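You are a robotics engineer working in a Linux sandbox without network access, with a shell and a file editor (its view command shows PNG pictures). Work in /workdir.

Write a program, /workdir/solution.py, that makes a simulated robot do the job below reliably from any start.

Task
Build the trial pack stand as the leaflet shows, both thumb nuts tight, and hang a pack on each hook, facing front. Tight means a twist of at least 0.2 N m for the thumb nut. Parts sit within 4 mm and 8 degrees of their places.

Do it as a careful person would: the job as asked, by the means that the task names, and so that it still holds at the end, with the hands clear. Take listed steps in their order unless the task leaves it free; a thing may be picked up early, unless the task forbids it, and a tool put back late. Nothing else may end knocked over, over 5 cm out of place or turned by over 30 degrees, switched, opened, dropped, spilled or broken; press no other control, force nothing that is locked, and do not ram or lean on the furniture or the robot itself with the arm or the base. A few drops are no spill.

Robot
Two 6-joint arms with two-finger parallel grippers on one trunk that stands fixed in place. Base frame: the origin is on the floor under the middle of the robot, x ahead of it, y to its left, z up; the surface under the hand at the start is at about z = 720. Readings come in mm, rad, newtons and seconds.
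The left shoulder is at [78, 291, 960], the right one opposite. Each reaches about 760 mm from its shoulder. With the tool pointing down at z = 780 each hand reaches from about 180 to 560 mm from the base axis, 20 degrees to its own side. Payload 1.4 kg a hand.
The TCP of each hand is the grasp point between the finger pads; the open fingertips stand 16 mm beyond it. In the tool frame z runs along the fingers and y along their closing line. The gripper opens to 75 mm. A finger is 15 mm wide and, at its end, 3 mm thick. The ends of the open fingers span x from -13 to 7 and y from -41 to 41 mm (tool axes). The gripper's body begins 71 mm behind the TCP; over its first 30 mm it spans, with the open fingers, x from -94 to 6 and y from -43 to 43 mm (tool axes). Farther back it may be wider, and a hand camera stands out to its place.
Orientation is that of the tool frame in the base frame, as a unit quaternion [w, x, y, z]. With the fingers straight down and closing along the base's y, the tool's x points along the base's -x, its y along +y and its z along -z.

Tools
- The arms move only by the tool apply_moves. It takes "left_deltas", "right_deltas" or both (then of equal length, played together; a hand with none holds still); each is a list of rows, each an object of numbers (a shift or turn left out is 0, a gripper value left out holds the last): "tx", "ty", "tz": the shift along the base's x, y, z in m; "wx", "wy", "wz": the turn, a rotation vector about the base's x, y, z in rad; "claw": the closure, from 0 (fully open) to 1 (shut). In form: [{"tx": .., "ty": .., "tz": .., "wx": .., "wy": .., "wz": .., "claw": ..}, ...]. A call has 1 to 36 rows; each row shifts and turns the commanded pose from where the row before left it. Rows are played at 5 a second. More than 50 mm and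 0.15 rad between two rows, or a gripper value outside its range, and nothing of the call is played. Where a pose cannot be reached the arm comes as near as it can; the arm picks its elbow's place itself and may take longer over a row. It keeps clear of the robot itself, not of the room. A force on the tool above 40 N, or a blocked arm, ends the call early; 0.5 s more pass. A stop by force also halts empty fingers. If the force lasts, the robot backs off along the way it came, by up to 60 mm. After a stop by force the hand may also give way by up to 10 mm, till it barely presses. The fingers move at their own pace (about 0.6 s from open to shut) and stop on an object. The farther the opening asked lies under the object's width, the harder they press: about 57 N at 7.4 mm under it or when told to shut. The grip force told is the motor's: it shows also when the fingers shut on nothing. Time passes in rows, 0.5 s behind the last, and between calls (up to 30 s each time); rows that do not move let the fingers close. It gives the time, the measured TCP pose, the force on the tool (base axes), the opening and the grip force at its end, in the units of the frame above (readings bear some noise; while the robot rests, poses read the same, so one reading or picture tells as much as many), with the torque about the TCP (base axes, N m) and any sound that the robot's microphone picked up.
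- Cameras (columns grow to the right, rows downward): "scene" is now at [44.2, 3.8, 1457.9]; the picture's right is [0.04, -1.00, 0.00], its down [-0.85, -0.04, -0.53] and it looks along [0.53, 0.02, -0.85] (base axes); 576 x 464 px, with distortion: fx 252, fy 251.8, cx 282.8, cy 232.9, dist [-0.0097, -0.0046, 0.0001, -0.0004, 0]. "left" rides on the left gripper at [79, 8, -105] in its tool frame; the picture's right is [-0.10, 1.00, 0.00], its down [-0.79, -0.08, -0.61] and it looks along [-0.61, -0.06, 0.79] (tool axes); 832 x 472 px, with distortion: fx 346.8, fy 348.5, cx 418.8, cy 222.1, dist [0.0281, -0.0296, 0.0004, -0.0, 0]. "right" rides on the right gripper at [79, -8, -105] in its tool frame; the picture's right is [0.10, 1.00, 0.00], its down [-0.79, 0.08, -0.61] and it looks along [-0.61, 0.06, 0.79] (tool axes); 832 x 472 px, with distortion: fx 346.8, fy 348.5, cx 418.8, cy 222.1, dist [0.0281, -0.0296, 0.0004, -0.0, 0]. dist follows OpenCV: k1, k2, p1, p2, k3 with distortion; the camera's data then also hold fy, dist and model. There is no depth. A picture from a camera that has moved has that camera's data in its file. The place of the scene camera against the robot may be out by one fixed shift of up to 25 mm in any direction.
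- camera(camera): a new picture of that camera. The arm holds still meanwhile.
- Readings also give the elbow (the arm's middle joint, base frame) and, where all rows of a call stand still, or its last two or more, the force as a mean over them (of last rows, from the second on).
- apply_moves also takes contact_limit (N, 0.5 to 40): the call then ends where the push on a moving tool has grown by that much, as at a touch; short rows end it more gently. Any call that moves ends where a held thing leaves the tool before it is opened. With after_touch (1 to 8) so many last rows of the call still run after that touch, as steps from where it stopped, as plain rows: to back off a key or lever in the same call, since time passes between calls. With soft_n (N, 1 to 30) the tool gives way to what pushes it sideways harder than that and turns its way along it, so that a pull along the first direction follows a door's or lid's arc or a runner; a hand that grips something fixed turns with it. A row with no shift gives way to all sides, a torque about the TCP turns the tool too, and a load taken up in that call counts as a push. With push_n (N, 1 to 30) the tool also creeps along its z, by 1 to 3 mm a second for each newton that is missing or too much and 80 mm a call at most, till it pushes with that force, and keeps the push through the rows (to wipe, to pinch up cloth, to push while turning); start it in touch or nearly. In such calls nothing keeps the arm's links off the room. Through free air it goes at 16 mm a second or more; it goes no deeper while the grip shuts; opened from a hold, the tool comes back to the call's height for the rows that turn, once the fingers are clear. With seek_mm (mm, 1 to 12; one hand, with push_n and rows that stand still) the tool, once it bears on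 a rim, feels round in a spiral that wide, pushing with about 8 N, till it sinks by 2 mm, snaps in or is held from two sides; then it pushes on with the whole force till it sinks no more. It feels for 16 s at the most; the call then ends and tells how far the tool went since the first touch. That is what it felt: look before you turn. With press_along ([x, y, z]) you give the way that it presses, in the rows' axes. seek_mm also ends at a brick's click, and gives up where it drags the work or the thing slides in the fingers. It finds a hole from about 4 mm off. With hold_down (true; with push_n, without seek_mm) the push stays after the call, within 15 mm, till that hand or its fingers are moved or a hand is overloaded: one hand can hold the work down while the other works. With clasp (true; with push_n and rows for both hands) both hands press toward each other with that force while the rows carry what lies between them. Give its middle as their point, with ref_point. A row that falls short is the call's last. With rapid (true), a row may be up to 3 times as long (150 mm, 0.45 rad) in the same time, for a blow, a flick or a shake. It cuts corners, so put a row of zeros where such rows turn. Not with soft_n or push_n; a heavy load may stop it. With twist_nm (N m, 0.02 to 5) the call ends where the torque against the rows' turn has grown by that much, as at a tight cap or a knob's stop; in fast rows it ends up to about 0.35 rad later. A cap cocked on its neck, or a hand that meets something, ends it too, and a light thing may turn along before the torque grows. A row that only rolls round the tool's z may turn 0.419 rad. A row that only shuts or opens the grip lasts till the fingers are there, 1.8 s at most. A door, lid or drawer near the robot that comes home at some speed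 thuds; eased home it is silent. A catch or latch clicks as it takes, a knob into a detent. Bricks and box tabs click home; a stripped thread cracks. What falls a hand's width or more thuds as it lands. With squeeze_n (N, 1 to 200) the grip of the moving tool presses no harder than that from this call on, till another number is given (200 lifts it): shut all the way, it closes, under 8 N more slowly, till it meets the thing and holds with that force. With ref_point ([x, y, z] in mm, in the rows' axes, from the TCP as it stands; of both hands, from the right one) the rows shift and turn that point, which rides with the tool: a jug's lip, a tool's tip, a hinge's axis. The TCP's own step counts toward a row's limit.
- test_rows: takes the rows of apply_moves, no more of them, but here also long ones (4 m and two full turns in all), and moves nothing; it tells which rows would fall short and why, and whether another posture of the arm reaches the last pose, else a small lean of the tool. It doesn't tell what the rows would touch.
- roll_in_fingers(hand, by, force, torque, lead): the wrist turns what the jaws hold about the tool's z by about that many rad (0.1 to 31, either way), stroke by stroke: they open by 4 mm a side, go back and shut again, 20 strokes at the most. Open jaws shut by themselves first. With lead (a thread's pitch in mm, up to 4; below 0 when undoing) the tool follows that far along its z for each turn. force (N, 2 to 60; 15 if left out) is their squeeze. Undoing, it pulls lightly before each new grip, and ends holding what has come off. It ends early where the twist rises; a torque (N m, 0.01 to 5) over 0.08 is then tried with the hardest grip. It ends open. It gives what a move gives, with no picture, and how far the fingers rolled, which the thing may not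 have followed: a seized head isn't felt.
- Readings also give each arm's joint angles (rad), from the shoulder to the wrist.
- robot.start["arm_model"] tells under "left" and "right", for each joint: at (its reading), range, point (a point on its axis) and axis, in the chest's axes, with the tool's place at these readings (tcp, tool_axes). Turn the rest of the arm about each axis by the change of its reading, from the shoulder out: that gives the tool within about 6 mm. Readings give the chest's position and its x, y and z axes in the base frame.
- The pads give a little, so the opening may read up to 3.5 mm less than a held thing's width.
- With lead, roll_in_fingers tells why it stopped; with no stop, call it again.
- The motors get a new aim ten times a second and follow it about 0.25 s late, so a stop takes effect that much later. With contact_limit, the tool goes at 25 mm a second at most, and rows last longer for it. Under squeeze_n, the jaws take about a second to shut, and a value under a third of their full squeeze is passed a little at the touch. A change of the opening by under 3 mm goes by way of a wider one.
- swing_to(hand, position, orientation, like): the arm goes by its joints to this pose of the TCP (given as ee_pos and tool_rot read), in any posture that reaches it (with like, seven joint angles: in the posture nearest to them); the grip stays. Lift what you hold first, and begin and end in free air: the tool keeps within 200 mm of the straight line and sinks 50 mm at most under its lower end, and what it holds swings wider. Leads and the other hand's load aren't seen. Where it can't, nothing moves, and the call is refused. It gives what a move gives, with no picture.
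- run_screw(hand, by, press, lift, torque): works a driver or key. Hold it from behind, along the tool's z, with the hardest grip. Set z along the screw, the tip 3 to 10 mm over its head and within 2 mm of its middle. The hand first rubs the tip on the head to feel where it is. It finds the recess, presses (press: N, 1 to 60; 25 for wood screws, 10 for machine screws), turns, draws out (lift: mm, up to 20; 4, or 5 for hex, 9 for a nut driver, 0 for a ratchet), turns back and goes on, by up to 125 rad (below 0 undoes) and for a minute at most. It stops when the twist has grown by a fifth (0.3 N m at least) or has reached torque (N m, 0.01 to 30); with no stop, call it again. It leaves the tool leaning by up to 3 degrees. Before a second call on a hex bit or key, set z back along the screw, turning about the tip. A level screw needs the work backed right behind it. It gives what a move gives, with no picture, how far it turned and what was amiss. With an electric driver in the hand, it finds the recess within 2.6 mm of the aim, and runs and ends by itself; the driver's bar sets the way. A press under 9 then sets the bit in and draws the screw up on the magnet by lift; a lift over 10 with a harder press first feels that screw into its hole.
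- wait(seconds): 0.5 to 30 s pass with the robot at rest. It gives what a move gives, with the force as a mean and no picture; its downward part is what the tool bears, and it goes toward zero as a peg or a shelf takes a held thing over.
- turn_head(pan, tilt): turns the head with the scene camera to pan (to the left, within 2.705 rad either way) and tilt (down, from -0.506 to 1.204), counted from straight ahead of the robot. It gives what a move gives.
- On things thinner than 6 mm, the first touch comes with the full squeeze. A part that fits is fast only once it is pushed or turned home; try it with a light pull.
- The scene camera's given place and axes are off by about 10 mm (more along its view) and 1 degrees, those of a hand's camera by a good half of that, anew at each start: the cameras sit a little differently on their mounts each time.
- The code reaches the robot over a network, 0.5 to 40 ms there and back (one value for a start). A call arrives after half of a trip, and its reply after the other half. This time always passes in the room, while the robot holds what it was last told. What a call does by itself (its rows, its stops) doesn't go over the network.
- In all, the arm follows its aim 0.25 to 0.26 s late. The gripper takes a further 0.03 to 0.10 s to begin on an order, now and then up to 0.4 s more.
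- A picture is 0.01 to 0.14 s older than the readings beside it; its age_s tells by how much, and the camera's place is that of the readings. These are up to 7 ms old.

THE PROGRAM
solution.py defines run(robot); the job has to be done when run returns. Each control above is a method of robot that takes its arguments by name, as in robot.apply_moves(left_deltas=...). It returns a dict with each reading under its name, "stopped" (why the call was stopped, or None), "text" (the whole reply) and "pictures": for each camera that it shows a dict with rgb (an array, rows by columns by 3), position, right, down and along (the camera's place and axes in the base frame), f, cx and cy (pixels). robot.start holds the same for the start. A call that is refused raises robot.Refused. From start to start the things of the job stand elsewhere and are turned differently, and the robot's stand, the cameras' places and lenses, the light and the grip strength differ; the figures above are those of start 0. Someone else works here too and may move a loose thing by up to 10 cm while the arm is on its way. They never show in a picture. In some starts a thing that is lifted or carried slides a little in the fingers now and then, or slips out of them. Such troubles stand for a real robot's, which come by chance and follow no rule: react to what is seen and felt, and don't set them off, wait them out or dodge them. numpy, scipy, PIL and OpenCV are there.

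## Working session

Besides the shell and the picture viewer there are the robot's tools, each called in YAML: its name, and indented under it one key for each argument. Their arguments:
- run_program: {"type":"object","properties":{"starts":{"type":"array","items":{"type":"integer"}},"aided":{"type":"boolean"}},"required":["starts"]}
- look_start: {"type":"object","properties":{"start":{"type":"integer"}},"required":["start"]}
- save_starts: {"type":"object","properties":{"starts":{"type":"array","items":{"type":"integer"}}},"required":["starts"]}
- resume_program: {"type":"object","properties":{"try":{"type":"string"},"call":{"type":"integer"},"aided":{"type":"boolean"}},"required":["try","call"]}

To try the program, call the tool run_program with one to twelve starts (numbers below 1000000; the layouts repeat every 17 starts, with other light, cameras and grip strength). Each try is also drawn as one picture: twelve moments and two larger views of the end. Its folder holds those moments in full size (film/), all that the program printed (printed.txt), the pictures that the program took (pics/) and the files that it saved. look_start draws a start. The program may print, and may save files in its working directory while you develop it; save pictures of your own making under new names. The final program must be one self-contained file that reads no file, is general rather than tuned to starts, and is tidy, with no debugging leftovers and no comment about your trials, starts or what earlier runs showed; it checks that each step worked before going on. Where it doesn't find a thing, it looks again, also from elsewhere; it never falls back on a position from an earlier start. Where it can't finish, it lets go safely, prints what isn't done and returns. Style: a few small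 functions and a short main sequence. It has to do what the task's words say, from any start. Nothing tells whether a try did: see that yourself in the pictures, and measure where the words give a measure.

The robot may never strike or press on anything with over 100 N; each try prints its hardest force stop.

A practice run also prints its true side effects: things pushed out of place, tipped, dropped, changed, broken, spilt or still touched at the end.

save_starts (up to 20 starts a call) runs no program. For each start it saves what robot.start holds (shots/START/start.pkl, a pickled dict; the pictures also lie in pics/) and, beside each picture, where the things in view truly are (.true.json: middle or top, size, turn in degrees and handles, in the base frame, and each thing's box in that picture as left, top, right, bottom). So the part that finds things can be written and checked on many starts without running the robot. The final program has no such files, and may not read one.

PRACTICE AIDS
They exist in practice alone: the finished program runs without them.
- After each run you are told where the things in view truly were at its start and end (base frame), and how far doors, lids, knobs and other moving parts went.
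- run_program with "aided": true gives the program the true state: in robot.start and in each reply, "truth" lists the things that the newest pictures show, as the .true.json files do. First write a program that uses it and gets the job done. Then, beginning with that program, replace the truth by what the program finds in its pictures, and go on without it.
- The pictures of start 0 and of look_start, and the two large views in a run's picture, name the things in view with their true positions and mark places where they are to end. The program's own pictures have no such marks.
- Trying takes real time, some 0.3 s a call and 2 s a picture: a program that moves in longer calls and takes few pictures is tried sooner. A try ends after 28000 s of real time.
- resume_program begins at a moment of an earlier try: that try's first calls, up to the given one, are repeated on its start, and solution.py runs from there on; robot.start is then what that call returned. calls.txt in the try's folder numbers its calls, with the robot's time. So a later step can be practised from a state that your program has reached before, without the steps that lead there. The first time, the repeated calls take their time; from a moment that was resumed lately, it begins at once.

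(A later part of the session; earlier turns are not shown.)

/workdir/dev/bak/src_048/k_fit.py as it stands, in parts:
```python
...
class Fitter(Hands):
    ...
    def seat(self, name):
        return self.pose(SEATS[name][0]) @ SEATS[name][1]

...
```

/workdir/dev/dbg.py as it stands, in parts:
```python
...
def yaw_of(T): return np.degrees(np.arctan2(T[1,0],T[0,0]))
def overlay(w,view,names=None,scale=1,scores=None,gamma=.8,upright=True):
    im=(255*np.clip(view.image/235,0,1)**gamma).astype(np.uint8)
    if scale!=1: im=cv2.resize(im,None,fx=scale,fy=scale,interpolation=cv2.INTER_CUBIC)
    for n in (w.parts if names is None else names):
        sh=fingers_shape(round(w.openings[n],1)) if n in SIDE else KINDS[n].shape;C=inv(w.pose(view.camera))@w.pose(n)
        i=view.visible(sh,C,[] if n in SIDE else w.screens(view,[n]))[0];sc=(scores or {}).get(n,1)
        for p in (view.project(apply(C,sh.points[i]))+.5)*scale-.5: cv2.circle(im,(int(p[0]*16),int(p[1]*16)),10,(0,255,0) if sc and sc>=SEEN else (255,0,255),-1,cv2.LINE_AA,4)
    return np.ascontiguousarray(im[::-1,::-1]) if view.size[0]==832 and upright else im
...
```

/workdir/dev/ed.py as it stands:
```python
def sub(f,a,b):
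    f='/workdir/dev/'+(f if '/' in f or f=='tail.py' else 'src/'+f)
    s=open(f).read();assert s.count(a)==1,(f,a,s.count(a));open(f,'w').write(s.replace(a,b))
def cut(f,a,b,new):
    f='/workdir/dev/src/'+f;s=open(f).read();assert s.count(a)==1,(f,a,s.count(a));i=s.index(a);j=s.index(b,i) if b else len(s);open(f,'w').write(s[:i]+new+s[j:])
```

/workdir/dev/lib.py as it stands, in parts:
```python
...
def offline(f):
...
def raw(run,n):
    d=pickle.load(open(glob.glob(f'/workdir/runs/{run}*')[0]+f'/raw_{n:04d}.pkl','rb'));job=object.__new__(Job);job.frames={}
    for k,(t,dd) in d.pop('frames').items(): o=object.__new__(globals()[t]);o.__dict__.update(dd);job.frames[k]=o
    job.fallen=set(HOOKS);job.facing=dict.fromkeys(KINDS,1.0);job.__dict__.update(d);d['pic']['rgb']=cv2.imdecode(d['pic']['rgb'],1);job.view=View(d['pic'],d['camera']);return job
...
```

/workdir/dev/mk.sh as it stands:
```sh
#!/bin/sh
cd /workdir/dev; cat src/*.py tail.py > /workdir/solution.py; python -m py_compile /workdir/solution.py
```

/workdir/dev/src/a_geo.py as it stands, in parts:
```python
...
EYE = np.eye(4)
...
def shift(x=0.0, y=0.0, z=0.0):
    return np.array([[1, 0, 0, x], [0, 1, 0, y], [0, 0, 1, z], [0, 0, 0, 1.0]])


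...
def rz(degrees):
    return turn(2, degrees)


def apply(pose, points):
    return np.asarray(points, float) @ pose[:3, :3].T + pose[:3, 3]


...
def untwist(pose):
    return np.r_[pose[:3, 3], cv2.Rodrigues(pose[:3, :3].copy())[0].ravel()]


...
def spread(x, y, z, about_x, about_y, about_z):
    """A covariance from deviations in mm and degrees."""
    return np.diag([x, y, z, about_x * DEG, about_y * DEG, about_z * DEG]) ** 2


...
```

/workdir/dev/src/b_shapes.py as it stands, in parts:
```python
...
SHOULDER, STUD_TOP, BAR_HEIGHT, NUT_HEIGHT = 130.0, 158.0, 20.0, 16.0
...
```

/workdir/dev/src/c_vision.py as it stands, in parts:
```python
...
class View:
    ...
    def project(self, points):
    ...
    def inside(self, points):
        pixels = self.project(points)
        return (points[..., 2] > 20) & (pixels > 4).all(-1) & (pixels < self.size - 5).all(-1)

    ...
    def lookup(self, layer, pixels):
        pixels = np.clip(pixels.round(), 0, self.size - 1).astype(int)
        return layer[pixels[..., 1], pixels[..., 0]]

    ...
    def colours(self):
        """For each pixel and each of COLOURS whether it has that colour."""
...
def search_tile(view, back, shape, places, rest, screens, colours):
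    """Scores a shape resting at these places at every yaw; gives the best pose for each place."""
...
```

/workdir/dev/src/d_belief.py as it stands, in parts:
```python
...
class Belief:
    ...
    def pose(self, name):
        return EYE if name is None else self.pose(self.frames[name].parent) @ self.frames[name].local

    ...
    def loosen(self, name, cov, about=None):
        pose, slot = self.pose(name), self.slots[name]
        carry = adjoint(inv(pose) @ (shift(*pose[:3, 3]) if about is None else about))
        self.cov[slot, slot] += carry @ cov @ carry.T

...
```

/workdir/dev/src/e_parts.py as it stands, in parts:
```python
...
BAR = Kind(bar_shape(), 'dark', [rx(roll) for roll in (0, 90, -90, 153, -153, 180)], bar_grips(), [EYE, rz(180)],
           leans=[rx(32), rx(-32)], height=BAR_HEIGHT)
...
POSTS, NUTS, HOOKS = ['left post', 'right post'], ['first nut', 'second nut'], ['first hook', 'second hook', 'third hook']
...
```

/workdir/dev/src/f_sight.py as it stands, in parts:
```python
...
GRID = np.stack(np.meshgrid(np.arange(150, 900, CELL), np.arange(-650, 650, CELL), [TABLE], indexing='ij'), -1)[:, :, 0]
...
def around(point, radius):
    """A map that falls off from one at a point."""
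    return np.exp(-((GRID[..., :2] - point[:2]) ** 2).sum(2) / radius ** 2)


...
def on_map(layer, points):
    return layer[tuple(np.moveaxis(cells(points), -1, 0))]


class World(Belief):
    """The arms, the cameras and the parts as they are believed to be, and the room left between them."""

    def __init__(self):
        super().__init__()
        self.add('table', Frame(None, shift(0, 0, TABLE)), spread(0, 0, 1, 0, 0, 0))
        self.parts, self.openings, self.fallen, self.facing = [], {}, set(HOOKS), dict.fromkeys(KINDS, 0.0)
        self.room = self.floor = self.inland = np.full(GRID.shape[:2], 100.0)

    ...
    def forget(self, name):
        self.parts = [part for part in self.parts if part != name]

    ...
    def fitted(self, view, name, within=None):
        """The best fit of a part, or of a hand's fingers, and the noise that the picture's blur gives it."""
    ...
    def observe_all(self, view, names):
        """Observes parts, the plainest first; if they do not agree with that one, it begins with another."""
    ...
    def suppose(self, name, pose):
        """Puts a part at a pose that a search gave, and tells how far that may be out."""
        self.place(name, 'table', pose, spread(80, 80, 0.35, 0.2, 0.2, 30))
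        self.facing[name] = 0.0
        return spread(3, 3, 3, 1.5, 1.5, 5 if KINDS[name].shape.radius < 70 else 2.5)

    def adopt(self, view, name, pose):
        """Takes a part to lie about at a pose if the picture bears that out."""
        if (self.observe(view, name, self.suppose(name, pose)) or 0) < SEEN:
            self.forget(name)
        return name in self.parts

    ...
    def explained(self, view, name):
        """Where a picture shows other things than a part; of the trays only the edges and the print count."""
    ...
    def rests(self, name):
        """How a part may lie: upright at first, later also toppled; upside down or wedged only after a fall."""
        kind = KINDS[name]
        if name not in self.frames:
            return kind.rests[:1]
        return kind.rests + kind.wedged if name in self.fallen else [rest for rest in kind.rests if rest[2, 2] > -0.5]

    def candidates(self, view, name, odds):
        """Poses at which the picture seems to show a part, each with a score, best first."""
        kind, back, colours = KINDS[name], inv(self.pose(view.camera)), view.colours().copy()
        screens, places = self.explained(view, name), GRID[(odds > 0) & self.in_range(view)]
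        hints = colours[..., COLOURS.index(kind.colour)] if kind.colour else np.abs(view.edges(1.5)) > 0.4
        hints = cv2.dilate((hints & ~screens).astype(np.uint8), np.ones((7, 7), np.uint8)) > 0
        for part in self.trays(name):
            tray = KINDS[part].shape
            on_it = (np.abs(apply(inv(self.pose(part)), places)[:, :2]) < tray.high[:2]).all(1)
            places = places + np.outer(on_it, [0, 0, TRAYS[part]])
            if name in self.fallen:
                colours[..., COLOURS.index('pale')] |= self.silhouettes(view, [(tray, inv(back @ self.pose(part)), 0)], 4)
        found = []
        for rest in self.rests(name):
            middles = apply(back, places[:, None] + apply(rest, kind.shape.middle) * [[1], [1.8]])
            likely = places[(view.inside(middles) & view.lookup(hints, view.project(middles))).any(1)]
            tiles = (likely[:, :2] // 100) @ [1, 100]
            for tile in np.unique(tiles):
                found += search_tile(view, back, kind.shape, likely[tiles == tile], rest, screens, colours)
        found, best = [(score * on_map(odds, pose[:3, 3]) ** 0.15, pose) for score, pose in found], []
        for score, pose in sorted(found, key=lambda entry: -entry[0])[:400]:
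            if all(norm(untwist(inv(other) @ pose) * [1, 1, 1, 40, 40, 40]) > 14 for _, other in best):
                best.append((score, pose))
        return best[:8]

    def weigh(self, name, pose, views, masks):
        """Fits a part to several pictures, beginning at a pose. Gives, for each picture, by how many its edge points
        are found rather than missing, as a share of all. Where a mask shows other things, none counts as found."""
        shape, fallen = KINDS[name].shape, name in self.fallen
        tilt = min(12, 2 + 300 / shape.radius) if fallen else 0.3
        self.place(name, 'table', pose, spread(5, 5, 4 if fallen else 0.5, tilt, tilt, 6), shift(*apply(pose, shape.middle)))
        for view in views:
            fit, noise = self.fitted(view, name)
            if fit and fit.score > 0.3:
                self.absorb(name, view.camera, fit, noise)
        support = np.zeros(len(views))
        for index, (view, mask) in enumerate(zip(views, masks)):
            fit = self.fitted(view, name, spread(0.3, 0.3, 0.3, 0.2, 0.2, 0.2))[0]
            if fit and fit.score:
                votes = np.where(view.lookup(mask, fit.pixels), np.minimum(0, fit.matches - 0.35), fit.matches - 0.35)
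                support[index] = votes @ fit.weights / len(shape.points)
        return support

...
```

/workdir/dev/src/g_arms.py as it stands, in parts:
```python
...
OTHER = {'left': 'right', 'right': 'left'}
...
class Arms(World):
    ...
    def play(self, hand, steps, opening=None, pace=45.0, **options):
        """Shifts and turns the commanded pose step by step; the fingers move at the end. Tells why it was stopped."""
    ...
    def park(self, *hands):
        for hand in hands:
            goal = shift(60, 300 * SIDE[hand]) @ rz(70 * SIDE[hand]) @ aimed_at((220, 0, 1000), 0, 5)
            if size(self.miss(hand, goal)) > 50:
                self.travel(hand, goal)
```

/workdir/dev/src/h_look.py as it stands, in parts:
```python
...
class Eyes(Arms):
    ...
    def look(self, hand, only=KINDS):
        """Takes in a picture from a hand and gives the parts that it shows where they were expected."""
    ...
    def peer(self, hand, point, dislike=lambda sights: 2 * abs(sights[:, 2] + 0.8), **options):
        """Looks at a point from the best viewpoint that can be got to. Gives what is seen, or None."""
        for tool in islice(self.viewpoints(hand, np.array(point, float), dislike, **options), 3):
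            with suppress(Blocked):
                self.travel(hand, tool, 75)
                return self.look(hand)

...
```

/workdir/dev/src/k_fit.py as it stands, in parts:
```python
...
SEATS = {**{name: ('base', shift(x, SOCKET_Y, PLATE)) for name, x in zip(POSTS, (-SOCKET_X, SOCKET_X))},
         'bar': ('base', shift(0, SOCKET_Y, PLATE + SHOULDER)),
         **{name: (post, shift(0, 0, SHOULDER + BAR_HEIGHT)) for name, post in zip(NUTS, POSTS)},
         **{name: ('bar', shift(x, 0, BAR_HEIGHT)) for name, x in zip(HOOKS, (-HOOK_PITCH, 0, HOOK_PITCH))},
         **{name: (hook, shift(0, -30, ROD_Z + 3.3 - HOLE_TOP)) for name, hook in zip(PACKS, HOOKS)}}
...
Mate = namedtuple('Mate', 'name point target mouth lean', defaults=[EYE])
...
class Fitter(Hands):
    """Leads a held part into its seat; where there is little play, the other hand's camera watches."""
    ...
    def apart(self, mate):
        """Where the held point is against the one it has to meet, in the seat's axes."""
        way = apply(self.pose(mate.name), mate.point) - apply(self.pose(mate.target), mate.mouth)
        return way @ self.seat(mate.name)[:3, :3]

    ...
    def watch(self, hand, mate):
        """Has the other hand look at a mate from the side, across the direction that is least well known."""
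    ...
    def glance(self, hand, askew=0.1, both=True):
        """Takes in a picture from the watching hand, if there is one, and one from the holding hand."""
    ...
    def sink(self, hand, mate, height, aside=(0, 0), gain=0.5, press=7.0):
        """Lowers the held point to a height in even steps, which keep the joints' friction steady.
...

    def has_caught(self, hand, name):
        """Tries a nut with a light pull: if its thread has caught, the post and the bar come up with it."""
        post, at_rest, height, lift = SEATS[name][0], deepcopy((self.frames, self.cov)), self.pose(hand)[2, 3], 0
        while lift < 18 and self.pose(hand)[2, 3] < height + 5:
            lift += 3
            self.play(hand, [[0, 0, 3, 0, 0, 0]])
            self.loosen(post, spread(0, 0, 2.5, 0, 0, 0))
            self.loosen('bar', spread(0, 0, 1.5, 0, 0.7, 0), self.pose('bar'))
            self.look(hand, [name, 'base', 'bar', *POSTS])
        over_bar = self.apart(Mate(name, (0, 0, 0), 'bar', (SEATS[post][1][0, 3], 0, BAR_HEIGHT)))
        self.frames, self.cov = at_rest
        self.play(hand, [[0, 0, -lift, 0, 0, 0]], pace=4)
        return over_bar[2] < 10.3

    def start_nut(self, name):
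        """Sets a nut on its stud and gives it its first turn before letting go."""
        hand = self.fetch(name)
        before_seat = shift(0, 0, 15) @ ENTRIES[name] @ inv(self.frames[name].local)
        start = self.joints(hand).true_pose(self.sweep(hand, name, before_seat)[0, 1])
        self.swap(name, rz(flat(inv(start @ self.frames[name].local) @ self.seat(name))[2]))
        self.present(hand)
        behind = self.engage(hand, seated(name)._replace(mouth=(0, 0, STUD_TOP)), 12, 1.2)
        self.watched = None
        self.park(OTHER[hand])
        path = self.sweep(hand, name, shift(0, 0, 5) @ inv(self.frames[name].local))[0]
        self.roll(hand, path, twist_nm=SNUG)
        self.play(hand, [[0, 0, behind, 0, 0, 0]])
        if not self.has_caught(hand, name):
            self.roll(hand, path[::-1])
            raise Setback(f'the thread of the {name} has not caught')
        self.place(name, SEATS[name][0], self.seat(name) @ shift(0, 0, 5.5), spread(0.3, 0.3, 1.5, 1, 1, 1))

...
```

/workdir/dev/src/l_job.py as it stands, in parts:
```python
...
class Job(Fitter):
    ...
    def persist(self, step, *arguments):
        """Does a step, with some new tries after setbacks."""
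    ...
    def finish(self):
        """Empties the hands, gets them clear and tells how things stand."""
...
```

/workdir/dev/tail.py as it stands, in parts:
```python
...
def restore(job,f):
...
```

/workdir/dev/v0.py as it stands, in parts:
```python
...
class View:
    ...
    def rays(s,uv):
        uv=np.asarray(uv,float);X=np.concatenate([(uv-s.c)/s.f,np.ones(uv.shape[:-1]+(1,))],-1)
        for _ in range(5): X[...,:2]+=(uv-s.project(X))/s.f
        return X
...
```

```bash
cd /workdir/dev; sed -n 140,160p src/b_shapes.py; cat > /tmp/b1.py <<'EOF'
import sys;sys.path.insert(0,'/workdir/dev')
from lib import *
np.set_printoptions(precision=2,suppress=True,linewidth=200)
ck=offline(sorted(glob.glob('/workdir/runs/053_start58/ck_*'))[2])
ims=[]
for n in (107,110,138,141,146):
    j=raw('053_start58',n);j.inland,j.floor,j.room=ck.inland,ck.floor,ck.room
    j.forget('bar');j.observe_all(j.view,[k for k in j.names if k!='bar'])
    tr=[t for t in j.truth if t['name']=='crossbar'];print(n,tr and (tr[0]['centre'],tr[0]['yaw']))
    odds=j.odds('bar')
    for s,p in j.candidates(j.view,'bar',odds):
        f=j.fitted(j.view,'bar',j.suppose('bar',p))[0];j.forget('bar')
        print('   %.2f'%s,apply(p,BAR.shape.middle).round(),p[:3,2].round(1),round(yaw_of(p)),f and round(f.score,2))
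    p=shift(309,201,720)@rz(-77)
    f=j.fitted(j.view,'bar',j.suppose('bar',p))[0];print('  true',f and round(f.score,2));
    j.adopt(j.view,'bar',p);j.parts+=[] if 'bar' in j.parts else ['bar']
    ims.append(overlay(j,j.view,['bar']))
    j.forget('bar');back=inv(j.pose(j.view.camera))
    pl=GRID[around(np.array([309,201.]),15)>0.3]
    print('  tile',sorted([(round(s,2),tuple(p[:2,3]),round(yaw_of(p))) for s,p in search_tile(j.view,back,BAR.shape,pl,BAR.rests[0],j.explained(j.view,'bar'),j.view.colours())])[::-1][:2], 'odds',on_map(odds,np.array([309,201,720.])))
cv2.imwrite('/tmp/a.png',np.vstack([np.hstack(ims[:2]),np.hstack(ims[2:4])])[...,::-1])
EOF
python3 /tmp/b1.py
```

```text
def bar_shape():
    shape = Shape(4)
    shape.prism(box(-113.5, 113.5, -3, 3), 0, BAR_HEIGHT, seen='bottom top')
    shape.spacing = 1.8
    for x in (-SOCKET_X, SOCKET_X):
        shape.prism(disc(9, x), 0, BAR_HEIGHT)
        shape.outline(disc(3.5, x, corners=10), BAR_HEIGHT)
        shape.outline(disc(3.5, x, corners=10), 0, rx(180))
    for hook, side in product((-HOOK_PITCH, 0, HOOK_PITCH), (-14.5, 14.5)):
        stop = np.array([[-3, 0.1], [3, 0.1], [1.5, 3], [-1.5, 3]]) + [hook + side, BAR_HEIGHT]
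        shape.prism(stop, -3, 3, rx(90), seen='sides')
    for frame, z in ((rx(90), 3), (rz(180) @ rx(90), 3)):
        shape.paint('dark', np.linspace(-105, 105, 8), [10], z, frame)
    shape.paint('dark', [-128, -100, -73, -37, 0, 37, 73, 100, 128], [0], BAR_HEIGHT)
    shape.paint('pale', [-100, -50, 0, 50, 100], [-24, 24], 0)
    shape.paint('pale', [-148, 148], [0], 0)
    return shape.finish()


107 ([309.0, 201.0, 731.0], -77.0)
   0.61 [305. 195. 729.] [1.  0.3 0. ] -75 0.55
   0.61 [305. 200. 729.] [1.  0.3 0. ] 105 0.55
   0.54 [305. 210. 729.] [1.  0.3 0. ] -75 0.5
   0.52 [310. 180. 729.] [1.  0.3 0. ] -75 0.43
   0.52 [315. 160. 729.] [1.  0.3 0. ] -75 0.44
   0.51 [295. 245. 729.] [1.  0.3 0. ] -75 0.47
   0.50 [305. 215. 729.] [1.  0.2 0. ] 100 0.51
   0.50 [320. 155. 729.] [1.  0.3 0. ] 105 0.43
  true 0.81
  tile [(np.float64(0.45), (np.float64(305.0), np.float64(200.0)), 105), (np.float64(0.42), (np.float64(305.0), np.float64(205.0)), -75)] odds 1.0
110 ([309.0, 201.0, 731.0], -77.0)
   0.54 [315. 180. 729.] [1.  0.2 0. ] -80 0.32
   0.52 [305. 200. 729.] [1.  0.3 0. ] -75 0.37
   0.51 [310. 200. 729.] [1.  0.3 0. ] 105 0.39
   0.50 [315. 180. 729.] [1.  0.2 0. ] 100 0.32
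   0.47 [320. 165. 729.] [1.  0.3 0. ] -75 0.36
   0.47 [320. 150. 729.] [1.  0.3 0. ] -75 0.32
   0.46 [320. 165. 729.] [1.  0.3 0. ] 105 0.32
   0.44 [305. 215. 729.] [1.  0.2 0. ] -80 0.28
  true 0.86
  tile [(np.float64(0.43), (np.float64(305.0), np.float64(200.0)), -75), (np.float64(0.41), (np.float64(305.0), np.float64(195.0)), -75)] odds 1.0
138 ([309.0, 201.0, 731.0], -77.0)
   0.53 [315. 205. 729.] [1.  0.2 0. ] 100 0.33
   0.48 [315. 200. 729.] [1.  0.2 0. ] -80 0.47
   0.43 [315. 190. 729.] [-1.  -0.2  0. ] -80 0.34
   0.42 [315. 195. 729.] [-1.  -0.2  0. ] 100 0.44
   0.40 [320. 175. 729.] [1.  0.2 0. ] 100 0.24
   0.40 [325. 145. 729.] [1.  0.2 0. ] -80 0.25
   0.40 [320. 175. 729.] [1.  0.2 0. ] -80 0.24
   0.39 [320. 160. 729.] [-1.  -0.2  0. ] 100 0.26
  true 0.79
  tile [(np.float64(0.34), (np.float64(310.0), np.float64(205.0)), -80), (np.float64(0.31), (np.float64(310.0), np.float64(200.0)), -80)] odds 1.0
141 ([309.0, 201.0, 731.0], -77.0)
   0.57 [305. 205. 729.] [1.  0.3 0. ] -75 0.51
   0.54 [305. 200. 729.] [1.  0.3 0. ] 105 0.51
   0.53 [310. 180. 729.] [1.  0.3 0. ] -75 0.45
   0.51 [320. 155. 729.] [1.  0.3 0. ] 105 0.44
   0.50 [320. 155. 729.] [1.  0.3 0. ] -75 0.44
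   0.50 [310. 185. 729.] [1.  0.3 0. ] 105 0.43
   0.47 [305. 200. 732.] [0. 0. 1.] -75 0.85
   0.47 [305. 215. 729.] [1.  0.3 0. ] 105 0.45
  true 0.85
  tile [(np.float64(0.47), (np.float64(305.0), np.float64(200.0)), 105), (np.float64(0.42), (np.float64(305.0), np.float64(195.0)), 105)] odds 1.0
146 ([309.0, 201.0, 731.0], -77.0)
   0.36 [345.  50. 737.] [-1.  -0.3  0. ] 105 0.26
   0.34 [435.  95. 737.] [ 1.  -0.1  0. ] 85 0.35
   0.34 [335.  65. 729.] [1.  0.2 0. ] 100 0.4
   0.33 [340.  65. 729.] [-1.  -0.3  0. ] 105 0.36
   0.31 [420.  40. 737.] [ 1.  -0.2  0. ] 80 0.53
   0.30 [435.  75. 737.] [ 1.  -0.1  0. ] -95 0.3
   0.30 [435.  95. 737.] [ 1.  -0.1  0. ] -95 0.35
   0.30 [335.  65. 729.] [1.  0.2 0. ] -80 0.4
  true 0.81
  tile [(np.float64(0.42), (np.float64(305.0), np.float64(200.0)), 105), (np.float64(0.37), (np.float64(305.0), np.float64(205.0)), 105)] odds 1.0
```

```bash
cd /workdir/dev; cat > /tmp/e.py <<'EOF'
from ed import sub, cut
cut('f_sight.py', "        found = []\n        for rest in self.rests(name):", "    def weigh(", """        found, rests, twin = [], self.rests(name), kind.twins[len(kind.twins) // 2]
        for rest in rests:
            middles = apply(back, places[:, None] + apply(rest, kind.shape.middle) * [[1], [1.8]])
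            likely = places[(view.inside(middles) & view.lookup(hints, view.project(middles))).any(1)]
            tiles = (likely[:, :2] // 100) @ [1, 100]
            best = distinct([(score * on_map(odds, pose[:3, 3]) ** 0.15, pose) for tile in np.unique(tiles) for score, pose
                             in search_tile(view, back, kind.shape, likely[tiles == tile], rest, screens, colours)], twin)
            found += [(score * (0.88 if len(rests) > 1 else 1) ** rank, pose) for rank, (score, pose) in enumerate(best)]
        return distinct(found, twin)

""")
sub('f_sight.py', """        \"\"\"Poses at which the picture seems to show a part, each with a score, best first.\"\"\"""",
"""        \"\"\"Poses at which the picture seems to show a part, each with a score, best first. No one way of lying
        crowds out the others.\"\"\"""")
sub('f_sight.py', """class World(Belief):""", """def distinct(found, twin):
    \"\"\"The best of some scored poses, without those that are much like a better one or its twin.\"\"\"
    best = []
    for score, pose in sorted(found, key=lambda entry: -entry[0])[:400]:
        if len(best) < 8 and all(norm(untwist(inv(other) @ pose @ turn_) * [1, 1, 1, 40, 40, 40]) > 14
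                                 for _, other in best for turn_ in (EYE, twin)):
            best.append((score, pose))
    return best


class World(Belief):""")
EOF
PYTHONPATH=. python3 /tmp/e.py; sed -n 1,60p src/a_geo.py; python3 /tmp/b1.py
```

```text
"""Builds the trial pack stand and hangs the three packs on it.

Every part has a wire model. The models are matched to the edges in the pictures, and one Kalman
filter keeps the places of the parts together with the errors of the arms and the cameras.
Lengths are in mm; poses are 4 x 4 matrices. A part's x runs to the right as seen from its front,
its y to its rear and its z up.
"""
from collections import namedtuple
from contextlib import suppress
from copy import deepcopy
from functools import lru_cache
from itertools import cycle, islice, product, takewhile

import cv2
import numpy as np
from numpy.linalg import inv, norm, solve
from scipy.spatial import ConvexHull

DEG = np.pi / 180
TABLE = 720.0
SIDE = {'left': 1, 'right': -1}
EYE = np.eye(4)
DOWN = np.diag([-1.0, 1, -1, 1])
CHANCE = np.random.default_rng(0)


class Setback(Exception):
    """A step did not work out; it may be tried again."""


class Blocked(Setback):
    """There is no way for an arm; it has not moved."""


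class Hemmed(Setback):
    """A part cannot be taken where it lies."""

    def __init__(self, name):
        super().__init__(f'there is no way to take the {name} to its place')
        self.name = name


# ---------------------------------------------------------------- poses

def shift(x=0.0, y=0.0, z=0.0):
    return np.array([[1, 0, 0, x], [0, 1, 0, y], [0, 0, 1, z], [0, 0, 0, 1.0]])


def turn(axis, degrees):
    i, j = (axis + 1) % 3, (axis + 2) % 3
    pose = np.eye(4)
    pose[i, i] = pose[j, j] = np.cos(degrees * DEG)
    pose[j, i] = np.sin(degrees * DEG)
    pose[i, j] = -pose[j, i]
    return pose


def rx(degrees):
    return turn(0, degrees)

107 ([309.0, 201.0, 731.0], -77.0)
   0.61 [305. 195. 729.] [1.  0.3 0. ] -75 0.55
   0.47 [305. 210. 729.] [1.  0.3 0. ] -75 0.51
   0.43 [305. 200. 732.] [0. 0. 1.] 105 0.81
   0.40 [310. 180. 729.] [1.  0.3 0. ] -75 0.43
   0.39 [320. 155. 729.] [1.  0.3 0. ] 105 0.43
   0.33 [315. 155. 732.] [0. 0. 1.] -75 0.5
   0.31 [295. 245. 729.] [1.  0.3 0. ] -75 0.46
   0.29 [295. 235. 732.] [0. 0. 1.] -75 0.57
  true 0.81
  tile [(np.float64(0.45), (np.float64(305.0), np.float64(200.0)), 105), (np.float64(0.42), (np.float64(305.0), np.float64(205.0)), -75)] odds 1.0
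110 ([309.0, 201.0, 731.0], -77.0)
   0.54 [315. 180. 729.] [1.  0.2 0. ] -80 0.32
   0.51 [310. 200. 729.] [1.  0.3 0. ] 105 0.39
   0.41 [305. 200. 732.] [0. 0. 1.] -75 0.86
   0.36 [320. 165. 729.] [1.  0.3 0. ] -75 0.37
   0.33 [310. 175. 732.] [0. 0. 1.] -80 0.62
   0.32 [320. 150. 729.] [1.  0.3 0. ] -75 0.32
   0.27 [315. 160. 732.] [0. 0. 1.] -75 0.54
   0.26 [305. 215. 729.] [1.  0.2 0. ] -80 0.42
  true 0.86
  tile [(np.float64(0.43), (np.float64(305.0), np.float64(200.0)), -75), (np.float64(0.41), (np.float64(305.0), np.float64(195.0)), -75)] odds 1.0
138 ([309.0, 201.0, 731.0], -77.0)
   0.53 [315. 205. 729.] [1.  0.2 0. ] 100 0.33
   0.37 [315. 190. 729.] [-1.  -0.2  0. ] -80 0.3
   0.37 [310. 200. 732.] [0. 0. 1.] 100 0.79
   0.31 [320. 175. 729.] [1.  0.2 0. ] 100 0.37
   0.31 [325. 145. 729.] [1.  0.2 0. ] -80 0.25
   0.26 [320. 160. 729.] [-1.  -0.2  0. ] -80 0.27
   0.23 [315. 160. 732.] [0. 0. 1.] 100 0.46
   0.23 [330. 115. 729.] [1.  0.2 0. ] 100 0.21
  true 0.79
  tile [(np.float64(0.34), (np.float64(310.0), np.float64(205.0)), -80), (np.float64(0.31), (np.float64(310.0), np.float64(200.0)), -80)] odds 1.0
141 ([309.0, 201.0, 731.0], -77.0)
   0.57 [305. 205. 729.] [1.  0.3 0. ] -75 0.51
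   0.47 [305. 200. 732.] [0. 0. 1.] -75 0.85
   0.47 [310. 180. 729.] [1.  0.3 0. ] -75 0.45
   0.45 [320. 155. 729.] [1.  0.3 0. ] 105 0.45
   0.33 [315. 160. 732.] [0. 0. 1.] -75 0.53
   0.32 [300. 225. 729.] [1.  0.3 0. ] -75 0.4
   0.27 [325. 125. 729.] [1.  0.3 0. ] -75 0.42
   0.25 [325. 130. 732.] [0. 0. 1.] 105 0.54
  true 0.85
  tile [(np.float64(0.47), (np.float64(305.0), np.float64(200.0)), 105), (np.float64(0.43), (np.float64(305.0), np.float64(195.0)), 105)] odds 1.0
146 ([309.0, 201.0, 731.0], -77.0)
   0.36 [345.  50. 737.] [-1.  -0.3  0. ] 105 0.26
   0.34 [435.  95. 737.] [ 1.  -0.1  0. ] 85 0.35
   0.30 [335.  65. 729.] [1.  0.2 0. ] 100 0.4
   0.29 [340.  65. 729.] [-1.  -0.3  0. ] 105 0.36
   0.24 [420.  40. 737.] [ 1.  -0.2  0. ] 80 0.53
   0.23 [435.  75. 737.] [ 1.  -0.1  0. ] -95 0.32
   0.21 [315. 185. 732.] [0. 0. 1.] -75 0.55
   0.19 [325. 130. 732.] [0. 0. 1.] 105 0.42
  true 0.81
  tile [(np.float64(0.42), (np.float64(305.0), np.float64(200.0)), 105), (np.float64(0.37), (np.float64(305.0), np.float64(205.0)), 105)] odds 1.0
```

```bash
cd /workdir/dev; cat > script.py <<'EOF'
restore(job,'/workdir/runs/053_start60/ck_0343.pkl')
_en=Fitter.engage;cnt=[0]
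def fake(self,hand,mate,*a,**k):
    cnt[0]+=1
    if cnt[0]>1: return _en(self,hand,mate,*a,**k)
    self.watch(hand,mate);self.sink(hand,mate,6,(3,1),gain=0.7,press=20);self.glance(hand)
    b=self.sink(hand,mate,-4.7,(3,1));self.glance(hand,0.4,both=False);return b
Fitter.engage=fake
job.persist(job.fit,'first nut')
job.finish()
EOF
./mk.sh; timeout 500 python3 /tmp/r1.py /tmp/a.png 0 1 2 3 5 6 2>&1 | cut -c1-120
```

```text
051_start35 left post [163, 166, 171] True 13s 21
    0.247 [ 504. -110.  730.] [ 0.91 -0.41 -0.07] err [-1.84 -0.72 -1.13]
    0.214 [479. -98. 732.] [-0.91  0.41  0.07] err [-27.4   10.71   0.95]
    0.086 [559. -59. 722.] [ 0.06  1.   -0.05] err [53.2  50.21 -8.71]
Traceback (most recent call last):
  File "/tmp/r1.py", line 37, in <module>
    ims=[case(*C[int(i)]) for i in sys.argv[2:]]
         ~~~~^^^^^^^^^^^^
  File "/tmp/r1.py", line 31, in case
    J.frames,J.cov=T[0][3:];J.parts=[p for p in KINDS if p in J.parts or p==name]
    ^^^^^^^^^^^^^^
ValueError: not enough values to unpack (expected 2, got 1)
```

resume_program:
  try: "053_start60"
  call: 343
  aided: true

```text
start 60: the program ran to its end; ended at 722 s after 183 calls; force stops 0; side effects: none; picture: runs/056_start60/film.png
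truly, at the start (base frame, mm): stand base middle [544.0, 116.0, 739.0], turned -102.0 degrees; stand post middle [522.0, -89.0, 809.0], turned -79.0 degrees; stand post middle [537.0, -168.0, 809.0], turned -79.0 degrees; crossbar middle [315.0, 39.0, 731.0], turned -81.0 degrees; display hook middle [395.0, -65.0, 731.0], turned 40.0 degrees; vitamin d pack middle [263.0, 409.0, 767.0], turned -119.0 degrees; display hook middle [437.0, -146.0, 755.0], turned -79.0 degrees; probiotic pack middle [305.0, 240.0, 767.0], turned -90.0 degrees; display hook middle [447.0, -197.0, 755.0], turned -79.0 degrees; melatonin pack middle [373.0, 319.0, 767.0], turned 48.0 degrees; thumb nut middle [240.0, 327.0, 728.0], turned -22.0 degrees; thumb nut middle [243.0, 115.0, 728.0], turned 99.0 degrees; turmeric bottle middle [365.0, -425.0, 763.0], turned -65.0 degrees; cranberry bottle middle [455.0, -425.0, 762.0], turned -98.0 degrees; magnesium bottle middle [275.0, -425.0, 764.0], turned -80.0 degrees; ginkgo bottle middle [405.0, -340.0, 761.0], turned -90.0 degrees
truly, at the end (base frame, mm): stand base middle [406.0, 101.0, 739.0], turned -108.0 degrees; stand post middle [472.0, 208.0, 807.0], turned -20.0 degrees; stand post middle [396.0, -24.0, 807.0], turned -18.0 degrees; crossbar middle [435.0, 92.0, 869.0], turned -108.0 degrees; display hook middle [381.0, 452.0, 730.0], turned -47.0 degrees; vitamin d pack middle [263.0, 409.0, 767.0], turned -119.0 degrees; display hook middle [437.0, -146.0, 755.0], turned -79.0 degrees; probiotic pack middle [305.0, 240.0, 767.0], turned -90.0 degrees; display hook middle [447.0, -197.0, 755.0], turned -79.0 degrees; melatonin pack middle [373.0, 319.0, 767.0], turned 48.0 degrees; thumb nut middle [472.0, 208.0,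 886.0], turned 114.0 degrees; thumb nut middle [243.0, 115.0, 728.0], turned 99.0 degrees; magnesium bottle middle [275.0, -425.0, 764.0], turned -80.0 degrees; brown carton left bottom flap middle [295.0, -580.0, 728.0], turned to 0.0 degrees (shut 90.0, open 0.0); brown carton front bottom flap middle [291.0, -610.0, 722.0], turned to 0.0 degrees (shut 90.0, open 0.0); biotin bottle middle [305.0, -340.0, 758.0], turned -105.0 degrees
truly, parts that move: brown carton left bottom flap turns from 90 (shut) to 0 (open) degrees: 0 at the start, 0 to 0 on the way, 0 at the end; brown carton front bottom flap turns from 90 (shut) to 0 (open) degrees: 0 at the start, 0 to 0 on the way, 0 at the end
Setback: the thread of the first nut has not caught.
The first nut is tight: it bears 0.36 N m.
Not done: second nut, first hook, second hook, third hook, orange pack, green pack, blue pack.
calls 526 time 313
```

```bash
cd /workdir/dev; sed -i 's/J.frames,J.cov=T\[0\]\[3:\]/J.frames,J.cov=T[0][3]/' /tmp/r1.py; ./lg 056_start60 "has_caught" 150 | grep -v "step\|^ #" | head -70; timeout 500 python3 /tmp/r1.py /tmp/a.png 1 2 3 5 6 7 2>&1 | cut -c1-120
```

```text
#388 has_caught left first nut
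 PULLED [-3. 1.1 11.1]
 TRUE first nut [474.0, 211.0, 895.0] -55.0 1 err [ 1.3 -0. -0.8] 28.2
 TRUE bar [435.0, 94.0, 872.0] -108.0 1 err [-0.4 -1.4 -2.8] -108.3
 -> False
 !! start_nut the thread of the first nut has not caught
==== checkpoint setback call 396
#396 recover
#396 check_load left
==== checkpoint first nut call 400
#400 fit first nut
#400 start_nut first nut
#400 fetch first nut
#400 plan first nut [ 0.2 0.2 18. ] 
#400 present left
#400 travel left [474.2 208.5 929.6]
#402 check_load left
#403 engage left 
#403 watch left 
#403 travel right [370.4 105.7 979.8] 
 ray az 45 el -23 d 302
 WATCH [ 2.4 0.4 23.9] [-0.1 -0.5 0.1] sd 1.16 ERR [-0.5 2. 0.9]
#406 travel right [370.4 105.7 979.8] 
 ray az 45 el -22 d 299
 WATCH [ 2.4 0.3 23.3] [-0.2 -0.3 0.1] sd 1.03 ERR [-0.5 1.9 0.3]
#410 sink left 
 GLANCE [-0.6 -0.1 5.3] [-0.1 -0.3 0.2] sd 0.68 ERR [-1. 1.1 0.3]
#418 sink left 
 GLANCE [-1.5 -0.4 -0.5] [ 1.7 -3.3 0.1] sd 3.91 ERR [-0.3 0.6 -0.5]
 GLANCE [-3.5 -0.5 8.6] [-1.7 1.2 -0.6] sd 1.12 ERR [-1.4 0.2 0.7]
#427 watch left 
#427 travel right [333.7 67.4 999.3] 
 ray az 46 el -22 d 350
 WATCH [-3.2 -0.3 9.1] [-1.5 1.1 -0.5] sd 1.02 ERR [-1. 0.4 1.1]
#431 sink left 
 GLANCE [-0.8 -1.5 3.1] [-1.6 1.1 -0.2] sd 0.85 ERR [-0.3 0.6 1.1]
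#434 sink left 
 GLANCE [ 1.1 -0.3 -1.7] [ 0. 0.5 -0. ] sd 0.92 ERR [0.5 1.2 0.3]
#439 travel right [ 135.2 -506.7 1000. ]
#443 has_caught left first nut
 PULLED [-1.2 -0.1 7. ]
 TRUE first nut [473.0, 209.0, 897.0] -55.0 0 err [ 0.3 0.1 -1.2] 28.1
 TRUE bar [435.0, 93.0, 872.0] -108.0 1 err [ 0.5 -0.8 -2.2] -107.9
 -> True
 TRUE first nut [472.0, 208.0, 886.0] 114.0 0 err [1.3 0.2 0.1] -111.0
REL first nut [-0.3 0.3 1.8 0.5 -0.6 0.1] sd [0.2 0.2 0.8 0.4 0.5 1. ]
#524 travel left [ 135.2 506.7 1000. ]
 bar on base [434.6 93.2 867.7] -108.2 tilt 1.0 True
 first nut on left post [473.3 208.2 886.1] -111.0 tilt 1.0 True
 left post on base [472.3 207.6 805.3] -111.0 tilt 0.5 True
 right post on base [396.5 -23.9 807.9] -107.8 tilt 0.5 True
051_start36 right post [299, 302, 308] True 25s 21
    0.260 [ 520. -103.  734.] [0.99 0.14 0.  ] err [-1.46 -1.24 -1.92]
    0.228 [ 491. -107.  735.] [-0.99 -0.14 -0.  ] err [-29.82  -4.57  -1.08]
    0.119 [ 512. -104.  734.] [0.99 0.14 0.  ] err [-8.65 -2.01 -1.94]
051_start37 bar [283, 286, 291] True 38s 21
    0.039 [ 373. -151.  732.] [-0.02  0.02 -1.  ] err [  1.04 -13.92  -9.42]
    0.033 [ 373. -165.  732.] [ 0. -0. -1.] err [  0.74 -28.21  -9.16]
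    0.008 [ 371. -153.  731.] [0.   0.01 1.  ] err [ -1.44 -15.77 -10.41]
051_start46 left post [259, 262, 265] True 24s 21
    0.334 [426. 108. 735.] [-0.41 -0.91  0.  ] err [-2.27  0.69 -0.35]
    0.278 [437. 133. 734.] [0.41 0.91 0.  ] err [ 9.08 25.76 -0.56]
    0.127 [416.  86. 733.] [-0.4  -0.92  0.01] err [-11.54 -21.34  -2.22]
051_start50 second nut [703, 720, 725] True 14s 21
    0.065 [ 401. -114.  736.] [0.16 0.65 0.74] err [-1.32 -1.93  0.71]
    0.060 [ 401. -114.  736.] [-0.16 -0.65 -0.74] err [-1.3  -1.97  0.73]
    0.029 [ 400. -117.  732.] [-0.02 -0.44  0.9 ] err [-1.93 -5.03 -3.3 ]
051_start42 first nut [1168, 1171, 1174] True 9s 21
    0.179 [442. 119. 735.] [ 0. -0.  1.] err [-1.32 -1.72 -0.7 ]
    0.153 [442. 119. 735.] [-0.  0. -1.] err [-1.32 -1.72 -0.69]
    0.023 [443. 119. 738.] [-0.47  0.19  0.86] err [ 0.05 -1.77  1.58]
051_start46 left post [310, 316, 322] False 25s 21
    -0.039 [368. 116. 722.] [-0.24 -0.97 -0.02] err [  10.41 -196.89   -4.51]
    -0.040 [369. 120. 724.] [ 0.25  0.97 -0.  ] err [  11.08 -193.42   -3.35]
    -0.054 [353.  95. 724.] [-0.35 -0.93 -0.08] err [  -5.12 -217.69   -2.58]
```

```bash
cd /workdir/dev; cat > /tmp/e.py <<'EOF'
from ed import sub, cut
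cut('k_fit.py', "    def has_caught(", "    def start_nut(", """    def has_caught(self, hand, name):
        \"\"\"Tries a nut with a light pull: if its thread has caught, the post and the bar come up with it.\"\"\"
        post, at_rest, height, lift = SEATS[name][0], deepcopy((self.frames, self.cov)), self.pose(hand)[2, 3], 0
        eye, along = Mate(name, (0, 0, 0), 'bar', (SEATS[post][1][0, 3], 0, BAR_HEIGHT)), self.pose('bar')[:3, 0]
        while lift < 21 and self.pose(hand)[2, 3] < height + 5.5:
            lift += 3
            self.play(hand, [[0, 0, 3, 0, 0, 0]])
        self.loosen(post, spread(0, 0, 4, 0, 0, 0))
        self.loosen('bar', spread(0, 0, 2.5, 0, 1.2, 0), self.pose('bar'))
        with suppress(Setback):
            self.peer(OTHER[hand], self.seat(name)[:3, 3], lambda rays: 5 * abs(rays[:, 2] + 0.3) + 3 * (rays @ along) ** 2,
                      backs=(80, 120, 170, 220, 270))
        self.look(hand, [name, 'base', 'bar', *POSTS])
        caught = self.apart(eye)[2] < 9.8
        self.frames, self.cov = at_rest
        self.play(hand, [[0, 0, -lift, 0, 0, 0]], pace=4)
        self.park(OTHER[hand])
        return caught

""")
EOF
PYTHONPATH=. python3 /tmp/e.py; sed -i 's/(3,1)/(4.5,1)/g' script.py; ./mk.sh
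```

```text
(no output)
```

resume_program:
  try: "053_start60"
  call: 343
  aided: true

```text
start 60: the program ran to its end; ended at 751 s after 174 calls; force stops 0; side effects: none; picture: runs/057_start60/film.png
truly, at the start (base frame, mm): stand base middle [544.0, 116.0, 739.0], turned -102.0 degrees; stand post middle [522.0, -89.0, 809.0], turned -79.0 degrees; stand post middle [537.0, -168.0, 809.0], turned -79.0 degrees; crossbar middle [315.0, 39.0, 731.0], turned -81.0 degrees; display hook middle [395.0, -65.0, 731.0], turned 40.0 degrees; vitamin d pack middle [263.0, 409.0, 767.0], turned -119.0 degrees; display hook middle [437.0, -146.0, 755.0], turned -79.0 degrees; probiotic pack middle [305.0, 240.0, 767.0], turned -90.0 degrees; display hook middle [447.0, -197.0, 755.0], turned -79.0 degrees; melatonin pack middle [373.0, 319.0, 767.0], turned 48.0 degrees; thumb nut middle [240.0, 327.0, 728.0], turned -22.0 degrees; thumb nut middle [243.0, 115.0, 728.0], turned 99.0 degrees; turmeric bottle middle [365.0, -425.0, 763.0], turned -65.0 degrees; cranberry bottle middle [455.0, -425.0, 762.0], turned -98.0 degrees; magnesium bottle middle [275.0, -425.0, 764.0], turned -80.0 degrees; ginkgo bottle middle [405.0, -340.0, 761.0], turned -90.0 degrees
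truly, at the end (base frame, mm): stand base middle [406.0, 101.0, 739.0], turned -108.0 degrees; stand post middle [472.0, 208.0, 807.0], turned -21.0 degrees; stand post middle [396.0, -24.0, 807.0], turned -18.0 degrees; crossbar middle [435.0, 92.0, 869.0], turned -108.0 degrees; display hook middle [381.0, 452.0, 730.0], turned -47.0 degrees; vitamin d pack middle [263.0, 409.0, 767.0], turned -119.0 degrees; display hook middle [437.0, -146.0, 755.0], turned -79.0 degrees; probiotic pack middle [305.0, 240.0, 767.0], turned -90.0 degrees; display hook middle [447.0, -197.0, 755.0], turned -79.0 degrees; melatonin pack middle [373.0, 319.0, 767.0], turned 48.0 degrees; thumb nut middle [472.0, 208.0, 886.0], turned 112.0 degrees; thumb nut middle [243.0, 115.0, 728.0], turned 99.0 degrees; magnesium bottle middle [275.0, -425.0, 764.0], turned -80.0 degrees; brown carton left bottom flap middle [295.0, -580.0, 728.0], turned to 0.0 degrees (shut 90.0, open 0.0); brown carton front bottom flap middle [291.0, -610.0, 722.0], turned to 0.0 degrees (shut 90.0, open 0.0); biotin bottle middle [305.0, -340.0, 758.0], turned -105.0 degrees
truly, parts that move: brown carton left bottom flap turns from 90 (shut) to 0 (open) degrees: 0 at the start, 0 to 0 on the way, 0 at the end; brown carton front bottom flap turns from 90 (shut) to 0 (open) degrees: 0 at the start, 0 to 0 on the way, 0 at the end
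Setback: the thread of the first nut has not caught.
The first nut is tight: it bears 0.35 N m.
Not done: second nut, first hook, second hook, third hook, orange pack, green pack, blue pack.
calls 517 time 319
```

```bash
cd /workdir/dev; ./lg 057_start60 "sink" 150 | grep -v "step" | head -70
```

```text
#372 sink left 
 #380 right barb:81 lefp:82 firn:76
 #381 left basb:87 barb:68 lefp:64 firn:63 sup84
 GLANCE [3.8 1.6 7.4] [-0. -0.3 0.2] sd 0.60 ERR [1.1 0.9 2.4]
#381 sink left 
 #387 right barb:78 lefp:71 firn:83
 GLANCE [ 6.3 2.5 -0.2] [ 1. -1.1 0.3] sd 1.64 ERR [ 0.5 1.6 -0.2]
#387 travel right [ 135.2 -506.7 1000. ]
#391 has_caught left first nut
#396 travel right [347.2 136.1 971.8] 
 #399 right barb:80 blup:60 lefp:73 orap:74 firn:69
 ray az 30 el -21 d 302
 WATCH [-4.5 -3.8 5.3] [ -2.4 -1.2 138.2] sd 1.75 ERR [-1.1 1.1 1.2]
 #400 left basb:89 lefp:62 firn:67 barb:90 sup76
 PULLED [-5.3 -3.5 13. ]
 TRUE first nut [471.0, 214.0, 898.0] -55.0 9 err [1.9 1.1 1.4] 27.9
 TRUE bar [435.0, 92.0, 870.0] -108.0 0 err [0.5 0.5 1.1] -108.4
#401 travel right [ 135.2 -506.7 1000. ]
 -> False
 !! start_nut the thread of the first nut has not caught
==== checkpoint setback call 404
#404 recover
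#404 check_load left
 #405 left grep:81 basb:86 blup:81 orap:73 barb:66 lefp:65 firn:91 sup84
==== checkpoint first nut call 408
#408 fit first nut
#408 start_nut first nut
#408 fetch first nut
#408 plan first nut [ 0.3 0.2 18. ] 
#408 present left
#408 travel left [474.4 208.8 929.1]
#410 check_load left
 #411 left grep:80 orap:75 blup:86 basb:84 barb:75 lefp:76 firn:94 sup86
#411 engage left 
#411 watch left 
#411 travel right [370.5 105.8 979.7] 
 #414 right blup:74 barb:80 lefp:81 firn:79
 ray az 45 el -22 d 298
 WATCH [ 0.4 -0.7 25.1] [-0.6 1. -0.2] sd 1.07 ERR [-0.3 0.9 1.1]
#414 travel right [370.6 105.8 979.7] 
 #417 right blup:73 barb:76 lefp:82 firn:74
 ray az 45 el -22 d 298
 WATCH [ 0.4 -0.7 25.9] [-0.6 1.1 -0.1] sd 0.93 ERR [-0.2 0.9 1.9]
#418 sink left 
 #426 right barb:79 lefp:84 firn:73
 #427 left basb:88 barb:72 lefp:70 firn:74 sup91
 GLANCE [ 0.9 -0.5 3.7] [-0.7 0.6 0. ] sd 0.62 ERR [-1.3 0.2 1.7]
#427 sink left 
 #432 right barb:72 lefp:90 firn:72
 GLANCE [ 1.9 -0.6 -2. ] [ 1.4 -1.5 0. ] sd 3.90 ERR [-0.2 -0.1 -0. ]
#432 travel right [ 135.2 -506.7 1000. ]
#436 has_caught left first nut
#439 travel right [305.6 108.5 991.9] 
 #442 right barb:79 blup:74 orap:69 lefp:61 basb:71 firn:63 sup72
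 ray az 30 el -22 d 357
 WATCH [-3.2 -4.9 4. ] [ 0.4 -1.9 130.1] sd 4.65 ERR [-2.4 -2.7 7.1]
 #443 left basb:90 lefp:53 firn:61 sup83
 PULLED [-5.1 -0.7 4.4]
 TRUE first nut [474.0, 211.0, 896.0] -63.0 1 err [0.5 1.2 0.9] 19.5
 TRUE bar [435.0, 94.0, 872.0] -108.0 1 err [-0.3 -2.6 2.1] -108.5
#444 travel right [ 135.2 -506.7 1000. ]
 -> True
 #449 left grep:82 basb:86 blup:82 lefp:69 orap:80 barb:62 firn:88 sup86
 #455 left grep:81 basb:88 blup:88 lefp:74 orap:79 barb:67 firn:86 sup86
 #461 left grep:82 basb:88 blup:85 lefp:69 barb:65 orap:77 firn:82 sup88
 #467 left grep:80 basb:87 blup:84 lefp:72 barb:72 orap:79 firn:85 sup89
 #474 left grep:81 basb:86 blup:84 lefp:70 orap:78 barb:65 firn:85 sup86
 #480 left grep:81 basb:89 blup:87 lefp:72 orap:78 barb:71 firn:88 sup90
 #486 left grep:82 basb:87 blup:86 lefp:75 barb:69 orap:79 firn:86 sup88
 #495 left grep:82 basb:90 blup:83 lefp:74 orap:79 barb:69 firh:79 firn:87 sup92
```

```bash
cd /workdir/dev; echo "whole(job,'survey','take_stock','set_base','clear_stand')" > script.py; ./mk.sh; rm -rf bak/src_058; cp -r src bak/src_058; df -h /workdir | tail -1
```

```text
/dev/vda        252G  9.3G   72G  12% /
```

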